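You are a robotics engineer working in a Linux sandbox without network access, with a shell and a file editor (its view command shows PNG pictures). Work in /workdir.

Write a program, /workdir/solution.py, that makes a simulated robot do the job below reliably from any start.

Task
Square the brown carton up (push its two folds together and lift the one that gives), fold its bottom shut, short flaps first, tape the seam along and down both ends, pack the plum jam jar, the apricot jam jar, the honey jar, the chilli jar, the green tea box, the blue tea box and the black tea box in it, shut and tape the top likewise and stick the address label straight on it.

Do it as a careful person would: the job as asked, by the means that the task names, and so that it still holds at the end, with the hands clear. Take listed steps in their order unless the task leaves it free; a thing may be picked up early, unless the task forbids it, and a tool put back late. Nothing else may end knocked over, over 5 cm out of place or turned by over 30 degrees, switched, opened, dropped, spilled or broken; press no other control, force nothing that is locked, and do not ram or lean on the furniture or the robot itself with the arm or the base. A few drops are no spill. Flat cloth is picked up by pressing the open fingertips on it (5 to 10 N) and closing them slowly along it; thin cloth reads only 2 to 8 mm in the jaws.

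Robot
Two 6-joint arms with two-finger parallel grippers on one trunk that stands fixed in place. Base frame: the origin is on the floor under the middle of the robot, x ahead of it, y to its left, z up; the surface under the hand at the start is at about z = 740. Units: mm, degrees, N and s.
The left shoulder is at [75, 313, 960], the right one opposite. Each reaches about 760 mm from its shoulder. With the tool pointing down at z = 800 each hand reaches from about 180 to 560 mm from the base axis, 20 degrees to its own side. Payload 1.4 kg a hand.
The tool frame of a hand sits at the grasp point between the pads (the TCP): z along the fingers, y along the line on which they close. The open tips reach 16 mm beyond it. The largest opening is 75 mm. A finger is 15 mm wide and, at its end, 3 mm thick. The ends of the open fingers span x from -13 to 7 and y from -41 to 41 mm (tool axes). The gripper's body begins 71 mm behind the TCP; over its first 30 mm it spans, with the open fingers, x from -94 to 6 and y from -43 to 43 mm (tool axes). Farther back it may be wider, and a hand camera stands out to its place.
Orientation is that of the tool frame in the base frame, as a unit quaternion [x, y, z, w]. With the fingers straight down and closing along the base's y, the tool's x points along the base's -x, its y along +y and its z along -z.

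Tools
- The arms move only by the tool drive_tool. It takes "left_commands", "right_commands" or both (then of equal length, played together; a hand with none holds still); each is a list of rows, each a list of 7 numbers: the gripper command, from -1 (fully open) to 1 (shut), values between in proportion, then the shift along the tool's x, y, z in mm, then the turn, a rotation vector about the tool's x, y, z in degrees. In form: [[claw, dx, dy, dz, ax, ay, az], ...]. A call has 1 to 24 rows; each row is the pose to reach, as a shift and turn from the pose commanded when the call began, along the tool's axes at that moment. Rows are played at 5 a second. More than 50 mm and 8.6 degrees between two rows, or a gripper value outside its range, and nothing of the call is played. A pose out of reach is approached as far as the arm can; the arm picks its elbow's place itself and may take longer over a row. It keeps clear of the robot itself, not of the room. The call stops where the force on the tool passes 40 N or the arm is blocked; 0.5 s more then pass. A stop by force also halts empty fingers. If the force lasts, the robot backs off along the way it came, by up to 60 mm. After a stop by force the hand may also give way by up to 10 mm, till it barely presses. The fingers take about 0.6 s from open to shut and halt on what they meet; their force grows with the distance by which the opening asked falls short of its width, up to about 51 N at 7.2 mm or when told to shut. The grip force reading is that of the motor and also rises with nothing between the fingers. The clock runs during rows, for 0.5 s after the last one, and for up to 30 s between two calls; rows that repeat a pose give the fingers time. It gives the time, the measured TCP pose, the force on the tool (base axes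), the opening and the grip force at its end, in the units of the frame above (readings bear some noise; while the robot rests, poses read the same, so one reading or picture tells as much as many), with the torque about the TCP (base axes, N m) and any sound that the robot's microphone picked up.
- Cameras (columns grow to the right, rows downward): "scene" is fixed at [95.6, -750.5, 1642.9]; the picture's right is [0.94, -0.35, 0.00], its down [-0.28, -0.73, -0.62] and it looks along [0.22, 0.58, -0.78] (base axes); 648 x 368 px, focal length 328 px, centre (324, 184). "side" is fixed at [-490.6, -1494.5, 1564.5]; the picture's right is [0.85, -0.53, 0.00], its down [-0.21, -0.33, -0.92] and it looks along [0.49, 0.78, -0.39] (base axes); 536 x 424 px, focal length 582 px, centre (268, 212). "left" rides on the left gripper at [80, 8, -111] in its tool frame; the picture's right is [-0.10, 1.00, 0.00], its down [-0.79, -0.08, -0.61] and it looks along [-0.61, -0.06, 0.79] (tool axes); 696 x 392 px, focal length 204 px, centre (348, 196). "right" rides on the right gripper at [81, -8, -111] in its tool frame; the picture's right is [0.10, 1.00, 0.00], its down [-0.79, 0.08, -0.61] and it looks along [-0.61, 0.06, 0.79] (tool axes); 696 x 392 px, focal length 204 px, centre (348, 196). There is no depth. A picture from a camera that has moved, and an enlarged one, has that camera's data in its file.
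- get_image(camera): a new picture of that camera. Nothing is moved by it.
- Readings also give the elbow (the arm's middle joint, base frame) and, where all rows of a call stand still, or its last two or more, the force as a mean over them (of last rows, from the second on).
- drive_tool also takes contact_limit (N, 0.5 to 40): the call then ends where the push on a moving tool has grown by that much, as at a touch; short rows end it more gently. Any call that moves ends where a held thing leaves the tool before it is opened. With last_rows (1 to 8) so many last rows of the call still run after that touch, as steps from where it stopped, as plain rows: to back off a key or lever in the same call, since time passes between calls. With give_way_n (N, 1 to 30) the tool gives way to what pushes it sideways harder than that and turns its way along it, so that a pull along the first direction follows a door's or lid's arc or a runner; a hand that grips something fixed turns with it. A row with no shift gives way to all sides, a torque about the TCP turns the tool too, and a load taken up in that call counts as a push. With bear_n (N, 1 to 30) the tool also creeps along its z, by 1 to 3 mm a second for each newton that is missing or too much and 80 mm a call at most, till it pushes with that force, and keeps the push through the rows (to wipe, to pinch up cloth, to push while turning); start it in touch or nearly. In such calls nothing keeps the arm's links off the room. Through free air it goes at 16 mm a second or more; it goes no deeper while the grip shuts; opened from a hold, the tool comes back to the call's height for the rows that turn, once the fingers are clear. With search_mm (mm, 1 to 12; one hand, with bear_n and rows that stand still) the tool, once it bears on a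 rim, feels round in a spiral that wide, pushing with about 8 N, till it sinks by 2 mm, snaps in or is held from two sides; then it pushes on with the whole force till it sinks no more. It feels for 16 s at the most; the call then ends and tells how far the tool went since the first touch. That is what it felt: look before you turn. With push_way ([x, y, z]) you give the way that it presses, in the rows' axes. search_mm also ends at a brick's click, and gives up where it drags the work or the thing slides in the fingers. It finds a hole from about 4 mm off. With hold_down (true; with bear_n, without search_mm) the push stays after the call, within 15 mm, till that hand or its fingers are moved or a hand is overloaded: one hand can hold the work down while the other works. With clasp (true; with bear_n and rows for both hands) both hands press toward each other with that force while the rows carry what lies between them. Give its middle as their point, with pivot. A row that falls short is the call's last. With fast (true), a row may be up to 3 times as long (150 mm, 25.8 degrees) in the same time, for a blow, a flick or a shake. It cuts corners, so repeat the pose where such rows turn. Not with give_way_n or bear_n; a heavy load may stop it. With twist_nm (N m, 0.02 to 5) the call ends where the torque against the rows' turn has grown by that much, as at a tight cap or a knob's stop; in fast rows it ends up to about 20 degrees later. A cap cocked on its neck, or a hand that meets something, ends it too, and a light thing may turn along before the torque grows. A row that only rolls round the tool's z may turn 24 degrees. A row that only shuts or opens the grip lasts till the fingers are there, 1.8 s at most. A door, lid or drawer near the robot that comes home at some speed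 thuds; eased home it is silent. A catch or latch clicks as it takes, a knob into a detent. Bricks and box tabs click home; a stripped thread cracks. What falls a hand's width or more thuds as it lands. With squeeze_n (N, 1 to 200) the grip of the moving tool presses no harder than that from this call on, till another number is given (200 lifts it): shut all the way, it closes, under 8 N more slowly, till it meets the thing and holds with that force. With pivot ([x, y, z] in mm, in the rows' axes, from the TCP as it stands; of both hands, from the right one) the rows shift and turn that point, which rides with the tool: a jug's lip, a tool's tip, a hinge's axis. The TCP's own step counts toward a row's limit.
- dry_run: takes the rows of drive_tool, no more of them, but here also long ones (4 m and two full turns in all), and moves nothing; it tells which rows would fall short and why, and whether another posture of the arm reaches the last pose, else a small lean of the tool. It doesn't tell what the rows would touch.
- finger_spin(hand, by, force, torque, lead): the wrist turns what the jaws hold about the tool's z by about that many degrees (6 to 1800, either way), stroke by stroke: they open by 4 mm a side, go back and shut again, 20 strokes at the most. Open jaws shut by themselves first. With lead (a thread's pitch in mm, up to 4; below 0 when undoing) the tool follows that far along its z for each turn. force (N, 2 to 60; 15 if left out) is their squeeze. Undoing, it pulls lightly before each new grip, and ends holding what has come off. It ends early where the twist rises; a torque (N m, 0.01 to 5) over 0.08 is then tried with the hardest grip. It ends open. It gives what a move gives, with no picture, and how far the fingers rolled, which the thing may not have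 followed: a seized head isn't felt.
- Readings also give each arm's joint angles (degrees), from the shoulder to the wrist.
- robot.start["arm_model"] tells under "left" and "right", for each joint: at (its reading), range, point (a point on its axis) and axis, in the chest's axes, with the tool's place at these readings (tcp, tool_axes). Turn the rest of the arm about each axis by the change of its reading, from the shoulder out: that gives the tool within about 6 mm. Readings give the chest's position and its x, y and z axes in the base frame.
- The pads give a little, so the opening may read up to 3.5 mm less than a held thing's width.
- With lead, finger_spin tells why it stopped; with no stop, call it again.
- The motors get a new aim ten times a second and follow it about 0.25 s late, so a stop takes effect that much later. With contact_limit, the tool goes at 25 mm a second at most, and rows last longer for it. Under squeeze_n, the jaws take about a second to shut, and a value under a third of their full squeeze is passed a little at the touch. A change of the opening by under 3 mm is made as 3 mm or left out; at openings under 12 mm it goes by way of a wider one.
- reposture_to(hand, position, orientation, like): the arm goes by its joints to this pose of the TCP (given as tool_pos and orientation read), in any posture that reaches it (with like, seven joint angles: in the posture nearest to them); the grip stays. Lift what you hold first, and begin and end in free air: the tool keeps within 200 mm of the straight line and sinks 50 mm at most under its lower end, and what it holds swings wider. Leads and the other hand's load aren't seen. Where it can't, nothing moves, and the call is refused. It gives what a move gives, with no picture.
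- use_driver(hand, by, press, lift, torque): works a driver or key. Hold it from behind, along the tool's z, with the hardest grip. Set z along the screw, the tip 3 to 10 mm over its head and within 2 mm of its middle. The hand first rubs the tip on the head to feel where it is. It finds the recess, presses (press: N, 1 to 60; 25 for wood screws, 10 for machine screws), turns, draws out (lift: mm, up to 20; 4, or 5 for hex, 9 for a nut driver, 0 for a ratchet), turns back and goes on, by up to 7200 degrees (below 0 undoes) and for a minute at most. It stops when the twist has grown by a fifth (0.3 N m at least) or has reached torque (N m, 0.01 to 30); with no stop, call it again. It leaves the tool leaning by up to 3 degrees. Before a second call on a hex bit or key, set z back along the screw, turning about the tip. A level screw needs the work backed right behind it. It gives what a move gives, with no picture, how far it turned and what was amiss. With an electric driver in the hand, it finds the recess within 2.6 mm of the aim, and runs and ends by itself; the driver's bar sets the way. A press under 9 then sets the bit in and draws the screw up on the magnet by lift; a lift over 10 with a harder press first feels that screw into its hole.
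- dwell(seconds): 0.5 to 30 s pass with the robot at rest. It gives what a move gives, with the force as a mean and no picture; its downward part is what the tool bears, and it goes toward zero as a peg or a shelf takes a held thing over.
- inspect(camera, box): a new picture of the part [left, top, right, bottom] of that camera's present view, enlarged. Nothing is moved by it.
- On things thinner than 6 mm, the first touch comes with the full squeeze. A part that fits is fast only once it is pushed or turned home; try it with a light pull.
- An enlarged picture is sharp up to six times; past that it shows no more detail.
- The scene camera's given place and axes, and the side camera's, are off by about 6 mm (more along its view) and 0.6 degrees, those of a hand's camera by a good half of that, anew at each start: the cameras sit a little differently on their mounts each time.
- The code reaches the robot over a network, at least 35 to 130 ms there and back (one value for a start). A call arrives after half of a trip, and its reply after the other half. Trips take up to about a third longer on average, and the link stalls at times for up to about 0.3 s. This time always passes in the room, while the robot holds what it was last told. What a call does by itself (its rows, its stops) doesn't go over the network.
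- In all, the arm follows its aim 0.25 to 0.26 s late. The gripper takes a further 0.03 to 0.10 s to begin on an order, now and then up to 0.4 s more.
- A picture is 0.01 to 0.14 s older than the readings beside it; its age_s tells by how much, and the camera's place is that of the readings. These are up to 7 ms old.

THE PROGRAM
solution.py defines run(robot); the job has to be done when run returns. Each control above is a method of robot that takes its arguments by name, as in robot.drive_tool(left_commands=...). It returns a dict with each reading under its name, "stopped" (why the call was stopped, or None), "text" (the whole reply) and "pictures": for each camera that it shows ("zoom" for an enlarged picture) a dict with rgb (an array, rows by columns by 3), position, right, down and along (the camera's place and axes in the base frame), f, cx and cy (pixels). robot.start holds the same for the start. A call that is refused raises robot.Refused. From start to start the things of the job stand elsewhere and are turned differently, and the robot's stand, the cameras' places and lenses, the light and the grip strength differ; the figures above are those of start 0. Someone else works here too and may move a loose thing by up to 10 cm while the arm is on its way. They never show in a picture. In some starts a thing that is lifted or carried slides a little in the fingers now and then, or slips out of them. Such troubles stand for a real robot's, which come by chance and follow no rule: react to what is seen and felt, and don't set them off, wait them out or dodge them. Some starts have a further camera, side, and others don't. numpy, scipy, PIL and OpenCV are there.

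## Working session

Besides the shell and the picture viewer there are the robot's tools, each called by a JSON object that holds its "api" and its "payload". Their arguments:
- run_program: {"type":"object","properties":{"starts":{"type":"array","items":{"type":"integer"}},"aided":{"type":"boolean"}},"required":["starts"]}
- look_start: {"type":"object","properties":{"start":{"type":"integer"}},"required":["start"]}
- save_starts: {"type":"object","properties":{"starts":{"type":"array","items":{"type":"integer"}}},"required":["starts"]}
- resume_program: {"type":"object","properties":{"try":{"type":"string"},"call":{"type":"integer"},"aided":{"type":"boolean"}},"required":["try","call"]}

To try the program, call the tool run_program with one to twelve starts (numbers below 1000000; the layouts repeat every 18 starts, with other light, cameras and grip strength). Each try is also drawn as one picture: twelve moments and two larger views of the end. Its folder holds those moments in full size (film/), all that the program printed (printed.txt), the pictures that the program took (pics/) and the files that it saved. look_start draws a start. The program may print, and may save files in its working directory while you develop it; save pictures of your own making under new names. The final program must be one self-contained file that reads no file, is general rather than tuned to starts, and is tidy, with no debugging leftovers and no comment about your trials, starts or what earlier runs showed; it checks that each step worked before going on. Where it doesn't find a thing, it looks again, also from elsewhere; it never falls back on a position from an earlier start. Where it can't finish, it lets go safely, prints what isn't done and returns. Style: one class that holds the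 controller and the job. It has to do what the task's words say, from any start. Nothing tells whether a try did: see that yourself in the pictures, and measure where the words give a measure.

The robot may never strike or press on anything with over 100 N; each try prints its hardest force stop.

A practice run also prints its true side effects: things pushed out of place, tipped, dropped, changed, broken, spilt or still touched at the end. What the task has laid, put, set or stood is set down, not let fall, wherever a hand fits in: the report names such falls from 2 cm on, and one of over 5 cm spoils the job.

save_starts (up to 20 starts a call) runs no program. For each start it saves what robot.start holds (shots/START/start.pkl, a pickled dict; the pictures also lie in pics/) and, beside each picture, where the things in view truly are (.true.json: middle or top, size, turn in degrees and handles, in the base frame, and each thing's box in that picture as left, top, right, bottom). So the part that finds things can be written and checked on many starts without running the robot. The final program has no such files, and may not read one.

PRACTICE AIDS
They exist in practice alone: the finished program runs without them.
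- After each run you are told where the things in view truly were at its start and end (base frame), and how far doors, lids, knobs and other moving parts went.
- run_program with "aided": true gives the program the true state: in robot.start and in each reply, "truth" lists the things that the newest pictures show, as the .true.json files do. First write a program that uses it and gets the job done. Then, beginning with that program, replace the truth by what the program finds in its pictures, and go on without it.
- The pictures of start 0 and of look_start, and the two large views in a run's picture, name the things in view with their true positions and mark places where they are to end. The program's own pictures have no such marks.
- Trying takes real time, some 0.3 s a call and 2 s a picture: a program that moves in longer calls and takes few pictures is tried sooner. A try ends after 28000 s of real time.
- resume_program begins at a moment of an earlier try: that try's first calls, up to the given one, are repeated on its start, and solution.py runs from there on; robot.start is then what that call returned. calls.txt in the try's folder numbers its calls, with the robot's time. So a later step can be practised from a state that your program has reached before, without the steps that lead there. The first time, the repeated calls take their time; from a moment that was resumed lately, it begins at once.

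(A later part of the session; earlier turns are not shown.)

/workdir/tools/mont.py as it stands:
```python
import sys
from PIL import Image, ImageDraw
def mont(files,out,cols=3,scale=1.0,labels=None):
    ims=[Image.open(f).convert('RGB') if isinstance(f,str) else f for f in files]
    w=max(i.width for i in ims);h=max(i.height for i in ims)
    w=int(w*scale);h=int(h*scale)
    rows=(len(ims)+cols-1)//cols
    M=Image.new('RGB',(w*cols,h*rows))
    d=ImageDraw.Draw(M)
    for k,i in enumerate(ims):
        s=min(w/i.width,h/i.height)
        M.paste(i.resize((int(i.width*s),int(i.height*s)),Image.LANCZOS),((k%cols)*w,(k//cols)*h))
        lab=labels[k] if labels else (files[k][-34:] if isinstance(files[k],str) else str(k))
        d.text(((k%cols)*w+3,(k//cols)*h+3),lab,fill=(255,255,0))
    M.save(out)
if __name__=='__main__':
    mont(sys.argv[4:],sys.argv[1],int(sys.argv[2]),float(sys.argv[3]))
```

```bash
cd /workdir; cat tools/tape.py; cat tools/gun2.py
```

```text
def fetch_gun(d,C,u,top):
    v=np.cross(u,Z); p,R=hand_on(*PARK,FLIP); d.go(right=[(A(380,-300,1000),DOWN),(p+Z*200,R)],quiet=True)
    take_gun(d,*PARK,FLIP); d.go(right=(p+Z*200,R),quiet=True)
    d.go(right=gun_pose(C+Z*(top-20)-175*u,u,92),quiet=True)
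def tape(d,top,look,N=6.5):
    C,u,v=standing(d); f=flap_poses(C,u,top); P=f['P']
    def at(): G,RG=gun_now(d); return (G+RG@ROLLER-P(0,0,0))@np.column_stack([u,v,Z])
    G=lambda a,z,e,F=(0,0,0):gun_pose(P(a,0,z),u,e,F)
    d.go(right=G(-150,-50,94),settle=2,quiet=True)
    d.go(right=[G(-130,-50,94),G(-130,-50,94,N*u),G(-130,-50,94,N*u),G(-130,-10,94,N*u)],step=8,hold=1,quiet=True); print('wall',at())
    for z in range(-5,40,5):
        d.go(right=G(-130,z,94,2*u),step=8,hold=1,quiet=True); print(z,at())
        if at()[0]>-119: break
    d.go(right=[G(-112,16,92),G(-110,14,92,-N*Z)],step=6,hold=1,quiet=True); print('down',at()); look('down')
    d.go(right=[G(-60,14,86,-8*Z),G(-15,14,84,-10*Z)],step=8,hold=1,quiet=True); print('half',at())
    n=unit(v*cos(30)+u*sin(30)); RA=frame(-Z*cos(45)-n*sin(45),n*cos(60)+np.cross(Z,n)*sin(60))
    anchor=lambda z,F=0:tip(P(20,68,1.7+z),RA,1,-F*Z)
    d.go(left=[f['far'](90),f['far'](90,0,25),up(anchor(30),0,u*25),anchor(10)],quiet=True); d.go(left=[anchor(0),anchor(0,15)],step=8,hold=1); look('anchor')
    d.go(right=[G(60,14,62,-8*Z),G(108,14,45,-N*Z)],step=8,turn=3,hold=1,quiet=True); print('end',at())
    d.go(right=[G(112,14,42),G(130,14,42),G(138,0,42),G(134,-10,42)],step=8,hold=1,quiet=True); print('round',at())
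    d.go(right=[G(131,-10,42,-N*u),G(131,-10,42,-N*u),G(131,-50,40,-N*u)],step=8,hold=1,quiet=True); print('wall',at()); look('wall'); d.mark('wall')
    d.go(right=G(131,-50,58,-3*u),turn=3,hold=1,quiet=True); print('tilt',at())
    for a in(140,150,165,180): d.go(right=G(a,-55,58),step=8,hold=1,quiet=True); print(a,at())
    look('off')
    d.go(right=[G(180,50,62),G(60,50,80),G(-170,50,90)],step=20,quiet=True); d.go(left=[anchor(0),anchor(40)],quiet=True); d.mark('taped')
ROLLER=A(231,-34,0); STD=(A(44,0,-7),rot(Y,-20)@DOWN); FLIP=(A(46,0,-7),frame(A(sin(8),0,-cos(8)),X))
def hand_on(G,RG,g): return G+RG@g[0],RG@g[1]
def gun_now(d,g=FLIP):
    p,R=d.pose('right'); RG=R@g[1].T
    return p-RG@g[0],RG
def take_gun(d,G,RG,g):
    p,R=hand_on(G,RG,g)
    d.go(right=[(p-R[:,2]*130,R,-1),(p-R[:,2]*45,R,-.3),(p,R)],settle=1,step=20,quiet=True); d.go(right=(None,None,1),hold=4,quiet=True)
    d.mass['right']=(.45,g[1].T@(A(105,15,0)-g[0])); d.at['right']=g[1].T@(ROLLER-g[0])
    d.go(right=(p+Z*50,R),step=15)
def put_gun(d,G,RG,g):
    p,R=hand_on(G,RG,g)
    d.go(right=[(p+Z*50,R),(p+Z*8,R)],step=15,settle=1,quiet=True); d.go(right=(p-Z*2,R),step=5,quiet=True)
    d.mass['right']=(0,np.zeros(3)); d.at['right']=A(0,0,16)
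    d.go(right=(p,R),hold=1,quiet=True); d.go(right=(p,R,-.3),hold=2,quiet=True); d.go(right=(p-R[:,2]*130,R),quiet=True)
def gun_pose(p,t,e,F=(0,0,0),g=FLIP):
    """roller centre p, travel t, handle elevation e"""
    RG=frame(np.cross(Z,t),-(t*cos(e)+Z*sin(e)))
    return (*hand_on(p-RG@ROLLER,RG,g),1,A(F))
PARK=(A(299,-473,769),rot(Z,51))
```

```bash
cd /workdir; cat tools/lib.py; cat tools/kin.py; cat tools/last.sh; cat tools/mk.sh
```

```text
import numpy as np, cv2, pickle
from scipy.spatial.transform import Rotation as Ro
from PIL import Image
np.set_printoptions(precision=1,suppress=True,linewidth=200)
A=lambda *a:np.array(a[0] if len(a)==1 else a,float)
def unit(v): v=np.asarray(v,float); return v/np.linalg.norm(v)
def rot(axis,deg): return Ro.from_rotvec(unit(axis)*np.radians(deg)).as_matrix()
X,Y,Z=np.eye(3)
def frame(z,x):
    z=unit(z); x=unit(np.asarray(x,float)-z*(z@x)); return np.column_stack([x,np.cross(z,x),z])
DOWN=frame(-Z,-X)
def rv(R): return Ro.from_matrix(R).as_rotvec(degrees=True)
sin=lambda a:np.sin(np.radians(a)); cos=lambda a:np.cos(np.radians(a))
H=('left','right')
CAL={13:{'left':[-0.38,-0.64,0.05,-3.66,-0.95,-1.49,3.36,0.97,-5.03,-0.47,0.03,-0.03,-15.2,1.78,-0.59],'right':[-0.07,-0.15,0.15,-3.8,1.7,-2.02,3.54,-0.14,0.59,0.24,-0.03,-0.04,-15.66,8.89,3.38]},
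 15:{'left':[-0.51,0.06,-0.17,3.73,-0.37,-3.85,1.39,-1.07,-3.78,-0.27,-0.42,0.08,13.87,-3.3,-3.58],'right':[-0.42,-0.61,-0.23,-0.89,-0.62,3.6,2.62,3.58,1.07,-0.19,-0.12,-0.05,-5.2,-1.42,-1.23]}}
FR=A(.34,.88,.82,.75,.8,.7); SAG=A(0,.45,.6,.5,-.5,0); DROOP=A(0,0,-.3,-.2,.5,0)
def grav(q):
    q=np.radians(q); t=q[1]+q[2]+q[3]
    a=264*np.sin(q[1]); b=-60*np.cos(q[1]+q[2])+245*np.sin(q[1]+q[2]); c=np.sin(t)*(74+60*np.sin(q[4]))
    return np.array([0,(a*3+b*1.8+c*1.2)/1000,(b*1.8+c*1.2)/1000,c*1.2/200,np.cos(t)*np.cos(q[4]),0])
STIFF=A(80,80,80,11,10.5,10)
def push(h,q,F,at):
    p,R,_=fk(h,q); out=np.zeros(6)
    if not np.any(F): return out
    for i in range(6):
        p1,R1,_=fk(h,q+np.eye(6)[i]*.01); out[i]=(p1+R1@at-p-R@at)@F/1000/np.radians(.01)
    return np.degrees(out/STIFF)
class Dev:
    def __init__(s,robot,cal=15,state=None):
        s.robot=robot; s.r=robot.start; s.n=0; s.cal={h:A(CAL[cal][h]) if cal else np.zeros(15) for h in H}
        s.cmd={h:s.read(h) for h in H}; s.way={h:np.zeros(6) for h in H}; s.trim={h:np.zeros(6) for h in H}
        s.grip={h:(-1. if s.r[h+'_gripper_width']>70 else 1.) for h in H}
        s.aim={h:s.pose(h) for h in H}; s.F={h:np.zeros(3) for h in H}; s.at={h:A(0,0,16) for h in H}; s.mass={h:(0,np.zeros(3)) for h in H}; s.truth={}; s.cams=dict(robot.start.get('pictures') or {})
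        if state: s.__dict__.update(pickle.loads(bytes.fromhex(state)))
        s.take(s.r)
    def mark(s,name):
        open(f'state_{name}.txt','w').write(f'{s.n} '+pickle.dumps({k:getattr(s,k) for k in('cmd','way','trim','grip','aim','n','F','at','mass')}|dict(truth=s.truth,cams={k:{a:b for a,b in c.items() if a!='rgb'}|dict(shape=c['rgb'].shape if 'rgb' in c else c['shape']) for k,c in s.cams.items()})).hex())
    def take(s,r):
        if 'left_tool_pos' in r: s.r=r
        for l in (r.get('text') or '').split('\n'):
            if not l.startswith(('left_','right_','chest','time','left joints','right joints')) and 'left_tool_pos' in r and l.strip() and s.n and not r.get('pictures'): print('  ##',s.n,l[:200])
        for t in r.get('truth') or []: s.truth[t['name']]=t
        return r
    def read(s,h): return A(s.r[h+'_tool_pos']),Ro.from_quat(s.r[h+'_orientation']).as_matrix()
    def q(s,h): return ik(h,*s.read(h))[0]
    def true(s,h,q): c=s.cal[h]; p,R,_=fk(h,q+c[:6]+SAG*grav(q)); return p+c[12:],R
    def pose(s,h): return s.true(h,s.q(h))
    def solve(s,h,p,R):
        c=s.cal[h]; q,m=ik(h,p-c[12:],R); q=q-c[:6]
        q=q-SAG*grav(q)
        if m<3 or (q<LO+2).any() or (q>HI-2).any():
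            from scipy.optimize import least_squares
            lo,hi=LO+2,HI-2; lo[2]=22
            def f(x): a,B=s.true(h,x); return np.r_[a-p,rv(B@R.T)*1.5]
            r=least_squares(f,np.clip(q,lo+.1,hi-.1),bounds=(lo,hi),xtol=1e-4); q=r.x
            if np.linalg.norm(r.fun)>3 and s.n!=getattr(s,'warned',-1): s.warned=s.n; print('!! out of reach',h,p,q.round(),r.fun.round())
        return q
    def show(s,tag='',hs=H):
        for h in hs:
            p,R=s.pose(h);c,C=s.aim[h]
            print(f"[{s.n}] {tag} t={s.r['time']:.0f} {h[0]} p={p} e={p-c} r={rv(R@C.T)} F={A(s.r[h+'_wrist_force'])} w={s.r[h+'_gripper_width']} q={s.q(h).round().astype(int)}",(s.r['stopped'] or '')[:60])
    def send(s,rows,**kw):
        """rows: hand -> list of (commanded joints, grip)"""
        P={h:[(*s.cmd[h],s.grip[h])]+[(*fk(h,q)[:2],g) for q,g in rows[h]] for h in rows}; out={h:[] for h in P}
        for k in range(1,len(P[next(iter(P))])):
            n=max(1,*[int(np.ceil(max(np.linalg.norm(P[h][k][0]-P[h][k-1][0])/49,np.linalg.norm(rv(P[h][k][1].T@P[h][k-1][1]))/8.4))) for h in P])
            for h in P: out[h]+=[(*mix(P[h][k-1],P[h][k],i/n),P[h][k][2]) for i in range(1,n+1)]
        N=len(out[next(iter(P))])
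        for a in range(0,N,24):
            arg={}
            for h in P:
                p0,R0=s.cmd[h]; arg[h+'_commands']=[[float(g),*map(float,R0.T@(p-p0)),*map(float,rv(R0.T@R))] for p,R,g in out[h][a:a+24]]
            s.n+=1; r=s.take(s.robot.drive_tool(**arg,**kw))
            for h in P:
                p,R,g=out[h][min(a+24,N)-1]; s.grip[h]=g; s.cmd[h]=s.read(h) if r['stopped'] else (p,R)
                if r['stopped']: s.aim[h]=s.pose(h)
            if r['stopped']: s.show('STOP'); raise RuntimeError(r['stopped'])
        return r
    def go(s,left=None,right=None,step=30,turn=6,hold=0,quiet=False,settle=0,keep=False,**kw):
        W={h:([w] if isinstance(w,tuple) else w) for h,w in (('left',left),('right',right)) if w is not None}
        T={h:[] for h in W}; cur={h:(*s.aim[h],s.grip[h],s.F[h]) for h in W}
        for k in range(len(next(iter(W.values())))):
            nxt={h:(cur[h][0] if W[h][k][0] is None else A(W[h][k][0]),cur[h][1] if W[h][k][1] is None else W[h][k][1],W[h][k][2] if len(W[h][k])>2 and W[h][k][2] is not None else cur[h][2],A(W[h][k][3]) if len(W[h][k])>3 else np.zeros(3)) for h in W}
            n=max(1,*[int(np.ceil(max(np.linalg.norm(nxt[h][0]-cur[h][0])/step,np.linalg.norm(rv(cur[h][1].T@nxt[h][1]))/turn,np.linalg.norm(nxt[h][3]-cur[h][3])/2)-1e-6)) for h in W])
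            for h in W: T[h]+=[(*mix(cur[h],nxt[h],i/n),nxt[h][2],cur[h][3]+(nxt[h][3]-cur[h][3])*i/n) for i in range(1,n+1)]
            cur=nxt
        rows={h:[] for h in W}
        for h in W:
            if not keep: s.trim[h]=np.zeros(6)
            last=s.solve(h,*s.aim[h])
            for p,R,g,F in T[h]:
                q=s.solve(h,p,R); dq=q-last; mv=abs(dq)>.08; s.way[h]=np.where(mv,np.sign(dq),s.way[h]); last=np.where(mv,q,last)
                s.F[h]=F; rows[h].append((s.ff(h,q),g))
            rows[h]+=[rows[h][-1]]*hold; s.aim[h]=cur[h][:2]
        r=s.send(rows,**kw)
        if settle and not r['stopped']: s.settle(*W,n=settle)
        if not quiet: s.show('go',list(W))
        return r
    def ff(s,h,q): return np.clip(q+s.way[h]*FR+DROOP*grav(q)+s.trim[h]+push(h,q,s.F[h],s.at[h])+push(h,q,Z*9.81*s.mass[h][0],s.mass[h][1]),np.maximum(LO+.5,[-999,-999,18,-999,-999,-999]),HI-.5)
    def settle(s,*hs,n=2,tol=2.5):
        for i in range(n):
            rows={}
            for h in hs:
                p,R=s.pose(h)
                if np.linalg.norm(p-s.aim[h][0])<tol and np.linalg.norm(rv(R.T@s.aim[h][1]))<1: continue
                q=s.solve(h,*s.aim[h]); e=q-s.q(h); mv=abs(e)>A(.15,.25,.25,.3,.3,.5)
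                s.way[h]=np.where(mv,np.sign(e),s.way[h]); s.trim[h]=s.trim[h]+e*mv*.8
                rows[h]=[(s.ff(h,q),s.grip[h])]*2
            if not rows: break
            s.send(rows)
    def pic(s,cam,box=None):
        s.n+=1
        r=s.robot.get_image(camera=cam) if box is None else s.robot.inspect(camera=cam,box=[int(b) for b in box])
        s.take(r); return r['pictures'][cam if box is None else 'zoom']
    def zoom(s,cam,P,size=400):
        c=s.cams[cam]; u=project(c,P); w=size*c['f']/((A(P)-c['position'])@c['along'])/2
        Hh,Ww=(368,648) if cam=='scene' else (424,536)
        return s.pic(cam,[max(0,u[0]-w),max(0,u[1]-w*.7),min(Ww,u[0]+w),min(Hh,u[1]+w*.7)])
    def angles(d):
        t=d.truth.get('brown carton',{})
        print('   ',' '.join(''.join(w[0] for w in n[13:].replace(' flap','').split())+f"={t['now']:.0f}" for n,t in sorted(d.truth.items()) if 'now' in t and 'carton' in n),[t.get(k) for k in('centre','yaw','tilt')])
def mix(a,b,t): return a[0]+(b[0]-a[0])*t, a[1]@Ro.from_rotvec(Ro.from_matrix(a[1].T@b[1]).as_rotvec()*t).as_matrix()
def project(c,P):
    d=np.asarray(P,float)-c['position']; z=d@c['along']
    return np.stack([c['cx']+c['f']*(d@c['right'])/z,c['cy']+c['f']*(d@c['down'])/z],-1)
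def carton_frame(d):
    t=d.truth['brown carton inside']; a=np.radians(t['yaw']+90)
    v=A(np.cos(a),np.sin(a),0); u=np.cross(Z,v); O=A(t['top'])+44.6*v; O[2]=740
    return O,u,v
def tip(p,R,g=1,F=(0,0,0)):
    K=A([[x,y,16] for x in(-6,7) for y in(-3,3)])@R.T
    return (p-16*R[:,2]+Z*(16*R[2,2]-K[:,2].min()),R,g,F)
def seg(a,b,n=None):
    a,b=A(a),A(b); n=n or int(np.linalg.norm(b-a)/7)+2
    return a+(b-a)*np.linspace(0,1,n)[:,None]
def hand_points(h,w):
    P=[];N=[]
    def add(name,p,r=0): P.append(np.c_[p,np.full(len(p),r)]); N.extend([name]*len(p))
    for s in(-1,1):
        for z in(16,10,4,-3,-10,-17,-24,-31,-38,-45,-52,-58,-65):
            x=np.interp(-z,[-16,0,20,40,55],[-6,-16,-33,-58,-92]); t=np.interp(-z,[-16,0,20,60],[3,8,14,25])
            for y in(w/2,w/2+t): add('tip' if z>0 else 'finger',seg((x,s*y,z),(7,s*y,z)))
    for z in(-71,-85):
        for a,b in(((-94,-43),(6,-43)),((6,-43),(6,43)),((6,43),(-94,43)),((-94,43),(-94,-43)),((-44,-43),(-44,43))): add('body',seg((*a,z),(*b,z)))
    add('motor',seg((-44,0,-114),(-44,0,-166)),29); y=8 if h=='left' else -8
    add('stalk',seg((-15,0,-125),(81,y,-125)),6); add('camera',A([[81,y,-120]]),16)
    return np.vstack(P),N
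def arm_points(d,h,q,w):
    P,N=hand_points(h,w); p,R=d.true(h,q); pp,RR,(sh,el,wr,W)=fk(h,q); o=p-pp
    P=np.c_[P[:,:3]@R.T+p,P[:,3]]; ax=unit(W-wr); rad=unit(A(*(W-sh)[:2],0)); out=np.cross(ax,np.cross(Z,rad))
    f=unit(wr-el); bend=el+60*unit(rot(np.cross(Z,rad),-76.2)@f)+30*f
    for name,a,b,r in(('j5',W+out*50,W+out*70,38),('wrist',wr,W,30),('forearm',bend,wr,36),('elbow',el,bend,42),('upper',sh,el,35)):
        S=seg(a,b,8)+o; P=np.vstack([P,np.c_[S,np.full(8,r)]]); N=N+[name]*8
    return P,N
def box_dist(P,c,R,half):
    e=abs((P[:,:3]-c)@R)-half
    return np.linalg.norm(np.maximum(e,0),axis=1)+np.minimum(e.max(1),0)-P[:,3]
def carton_boxes(C,T,flap={},shear=90):
    """T columns: u, tube axis (towards 'top'), w. flap angles by name e.g. 'left-','back+'"""
    B={}; u,v,w=T.T
    for name,n,off,e,half,hh in(('left',u,118.3,w,85,47),('right',-u,118.3,w,85,47),('back',w,85,u,120,50.5),('front',-w,85,u,120,50.5)):
        B[name]=(C+n*off,np.column_stack([e,v,n]),A(half,hh,1.75))
        for s,k in((1,'+'),(-1,'-')):
            a=flap.get(name+k,0); f=s*v*cos(a)-n*sin(a)
            B[name+k]=(C+n*off+s*v*hh+f*43,np.column_stack([e,f,np.cross(e,f)]),A(half-3.5,43,1.75))
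    return B
def clearance(d,h,pose,w,B,skip=()):
    P,N=arm_points(d,h,d.solve(h,*pose[:2]),w); out={}
    for k,b in B.items():
        D=box_dist(P,*b)
        for part in set(N):
            if (part,k) in skip or part in skip or k in skip: continue
            out[part,k]=D[[n==part for n in N]].min()
    return ' '.join(f'{a}/{b}={x:.0f}' for (a,b),x in sorted(out.items(),key=lambda t:t[1])[:4])
TABLE={'table':(A(500,0,640),np.eye(3),A(400,900,100))}
def apart(d,L,R,wl=0,wr=0):
    P,N=arm_points(d,'left',d.solve('left',*L[:2]),wl); Q,M=arm_points(d,'right',d.solve('right',*R[:2]),wr)
    D=np.linalg.norm(P[:,None,:3]-Q[None,:,:3],axis=2)-P[:,None,3]-Q[None,:,3]; i,j=np.unravel_index(D.argmin(),D.shape)
    return f'{N[i]}|{M[j]}={D.min():.0f}'
def dwell(d,t): d.n+=1; d.take(d.robot.dwell(seconds=t))
import numpy as np
from scipy.spatial.transform import Rotation as Ro
LO=np.array([-148,-88,2,-88,2,-118.]);HI=np.array([173,118,175,88,178,118.])
def fk(side,q):
    s=1 if side=='right' else -1
    base=np.array([60,-300.*s,960])
    q=np.radians(q)
    R=Ro.from_rotvec([0,0,s*q[0]]).as_matrix()
    sh=base+R@[20,0,0]
    ry=lambda a:Ro.from_rotvec([0,a,0]).as_matrix()
    R2=R@ry(q[1]); el=sh+R2@[0,0,264]
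    R3=R2@ry(q[2]); wr=el+R3@[-60,0,245]
    R4=R3@ry(q[3]); W=wr+R4@[0,0,73.9]
    R5=R4@Ro.from_rotvec([s*(q[4]-np.pi/2),0,0]).as_matrix()
    R6=R5@Ro.from_rotvec([0,0,s*q[5]]).as_matrix()
    return W+R6@[43.9,0,166.3],R6,(sh,el,wr,W)
def ik(side,p,R):
    s=1 if side=='right' else -1
    base=np.array([60,-300.*s,960])
    W=p-R@[43.9,0,166.3]-base
    a=np.arctan2(W[1],W[0]); r=np.hypot(W[0],W[1])-20
    L=Ro.from_rotvec([0,0,-a]).as_matrix()@R
    z=L[:,2]
    b=-np.arcsin(np.clip(z[1],-1,1)); t=np.arctan2(z[0],z[2])%(2*np.pi)
    M=(Ro.from_rotvec([0,t,0])*Ro.from_rotvec([b,0,0])).as_matrix().T@L
    c=np.arctan2(M[1,0],M[0,0])
    u,v=r-73.9*np.sin(t),W[2]-73.9*np.cos(t)
    d=np.hypot(u,v); l1,l2=264,np.hypot(60,245)
    ce=(d*d-l1*l1-l2*l2)/(2*l1*l2)
    e=np.arccos(np.clip(ce,-1,1))
    q2=np.arctan2(u,v)-np.arctan2(l2*np.sin(e),l1+l2*np.cos(e))
    q3=e+np.arctan2(60,245)
    q=np.degrees([s*a,q2,q3,t-q2-q3,np.pi/2+s*b,s*c])
    m=min((q-LO).min(),(HI-q).min(),(l1+l2-d))
    return q,m
if __name__=='__main__':
    import pickle
    for i in range(0,18,3):
        s=pickle.load(open(f'shots/{i}/start.pkl','rb'))
        for h in('left','right'):
            q=np.delete(s[h+'_joint angles'],2);p,R,_=fk(h,q)
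            R0=Ro.from_quat(s[h+'_orientation']).as_matrix()
            print(np.round(p-s[h+'_tool_pos'],1),np.round(Ro.from_matrix(R@R0.T).as_rotvec(degrees=True),1),np.round(ik(h,np.array(s[h+'_tool_pos']),R0)[0]-q,1))
#!/bin/bash
# usage: last.sh [cols scale glob]
cd /workdir; R=$(ls -dt runs/*/ | head -1); echo $R; date +%T; grep -v '^ *$' $R/printed.txt | cut -c1-${W:-260} | tail -${N:-70}
rm -f view/a.png; F=$(ls $R/pics/*${3}*.png 2>/dev/null| grep -v /000_ | tail -${K:-16}); [ -n "$F" ] && python3 tools/mont.py view/a.png ${1:-4} ${2:-0.7} $F
#!/bin/bash
# mk.sh [run state] <<E : lib + kin + stdin -> solution.py ; with args, STATE= from runs/<run>*/state_<name>.txt
cd /workdir; cat tools/lib.py > solution.py; sed -n '/^LO=/,/^if __name__/p' tools/kin.py | grep -v __name__ >> solution.py
if [ -n "$1" ]; then f=$(ls runs/$1*/state_$2.txt); echo "STATE='$(cut -d' ' -f2 $f)'" >> solution.py; echo "resume $(dirname $f) call $(cut -d' ' -f1 $f)"; fi
cat >> solution.py
cat >> solution.py <<'X'
def run(robot):
    try: main(robot)
    except Exception:
        import traceback; print(traceback.format_exc())
    print(' '*2500)
X
```

{"api": "resume_program", "payload": {"try": "runs/044_start15", "call": 99, "aided": true}}

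```text
start 15: the program ran to its end; ended at 264 s after 33 calls; force stops 0; side effects: parcel left bottom is still touched; parcel gun is still touched; parcel label feed is still touched; parcel back bottom is still touched; picture: runs/045_start15/film.png
truly, at the start (base frame, mm): brown carton middle [463.0, 70.0, 742.0], turned -90.0 degrees; plum jam jar middle [343.0, 237.0, 771.0], turned -158.0 degrees; brown carton inside top [418.0, 70.0, 828.0], turned -90.0 degrees; apricot jam jar middle [340.0, 377.0, 771.0], turned 73.0 degrees; honey jar middle [478.0, 342.0, 771.0], turned -95.0 degrees; chilli jar middle [429.0, 412.0, 771.0], turned 163.0 degrees; green tea box middle [541.0, 331.0, 774.0], turned 80.0 degrees; blue tea box middle [631.0, 294.0, 774.0], turned 121.0 degrees; black tea box middle [644.0, 83.0, 774.0], turned -38.0 degrees; address label middle [513.0, -455.0, 815.0], turned -90.0 degrees; brown carton back bottom flap middle [369.0, -100.0, 752.0], turned to 0.0 degrees (shut 90.0, open 0.0); brown carton front bottom flap middle [369.0, 70.0, 742.0], turned to 0.0 degrees (shut 90.0, open 0.0); brown carton right bottom flap middle [373.0, -135.0, 745.0], turned to -0.0 degrees (shut 90.0, open 0.0); brown carton left bottom flap middle [373.0, 105.0, 749.0], turned to 0.0 degrees (shut 90.0, open 0.0); brown carton back wall middle [463.0, -100.0, 752.0], turned to 178.0 degrees (shut 90.0, open 0.0); brown carton right wall middle [463.0, -135.0, 745.0], turned to 2.0 degrees (shut 90.0, open 0.0)
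truly, at the end (base frame, mm): brown carton middle [431.0, -74.0, 876.0], turned -51.0 degrees; plum jam jar middle [343.0, 237.0, 771.0], turned -158.0 degrees; brown carton inside top [498.0, -19.0, 921.0], turned -51.0 degrees; apricot jam jar middle [340.0, 377.0, 771.0], turned 73.0 degrees; honey jar middle [478.0, 342.0, 771.0], turned -95.0 degrees; chilli jar middle [429.0, 412.0, 771.0], turned 163.0 degrees; green tea box middle [541.0, 331.0, 774.0], turned 80.0 degrees; blue tea box middle [631.0, 294.0, 774.0], turned 121.0 degrees; black tea box middle [644.0, 83.0, 774.0], turned -38.0 degrees; address label middle [513.0, -455.0, 815.0], turned -90.0 degrees; brown carton left bottom flap middle [448.0, 41.0, 912.0], turned to 105.3 degrees (shut 90.0, open 0.0); red tape gun middle [556.0, -330.0, 965.0], turned 1.0 degrees; brown carton left wall middle [422.0, 74.0, 876.0], turned to 88.6 degrees (shut 90.0, open 0.0); brown carton front bottom flap middle [458.0, -52.0, 953.0], turned to 52.9 degrees (shut 90.0, open 0.0); brown carton back bottom flap middle [534.0, 5.0, 927.0], turned to 89.9 degrees (shut 90.0, open 0.0); brown carton back wall middle [568.0, 33.0, 876.0], turned to 91.4 degrees (shut 90.0, open 0.0)
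truly, parts that move: brown carton back bottom flap turns from 90 (shut) to 0 (open) degrees: 0 at the start, -1.4 to 90.3 on the way, 89.9 at the end; brown carton front bottom flap turns from 90 (shut) to 0 (open) degrees: 0 at the start, -1.4 to 90.3 on the way, 52.9 at the end; brown carton right bottom flap turns from 90 (shut) to 0 (open) degrees: -0 at the start, -0 to 97 on the way, 90 at the end; brown carton left bottom flap turns from 90 (shut) to 0 (open) degrees: 0 at the start, 0 to 111.5 on the way, 105.3 at the end; brown carton back wall turns from 90 (shut) to 0 (open) degrees: 178 at the start, 91.2 to 178 on the way, 91.4 at the end; brown carton right wall turns from 90 (shut) to 0 (open) degrees: 2 at the start, 2 to 88.7 on the way, 88.5 at the end; brown carton left wall turns from 90 (shut) to 0 (open) degrees: 87.7 at the start, 87.7 to 88.8 on the way, 88.6 at the end; brown carton right top flap turns from 90 (shut) to 0 (open) degrees: 0 at the start, 0 to 0 on the way, 0 at the end
```

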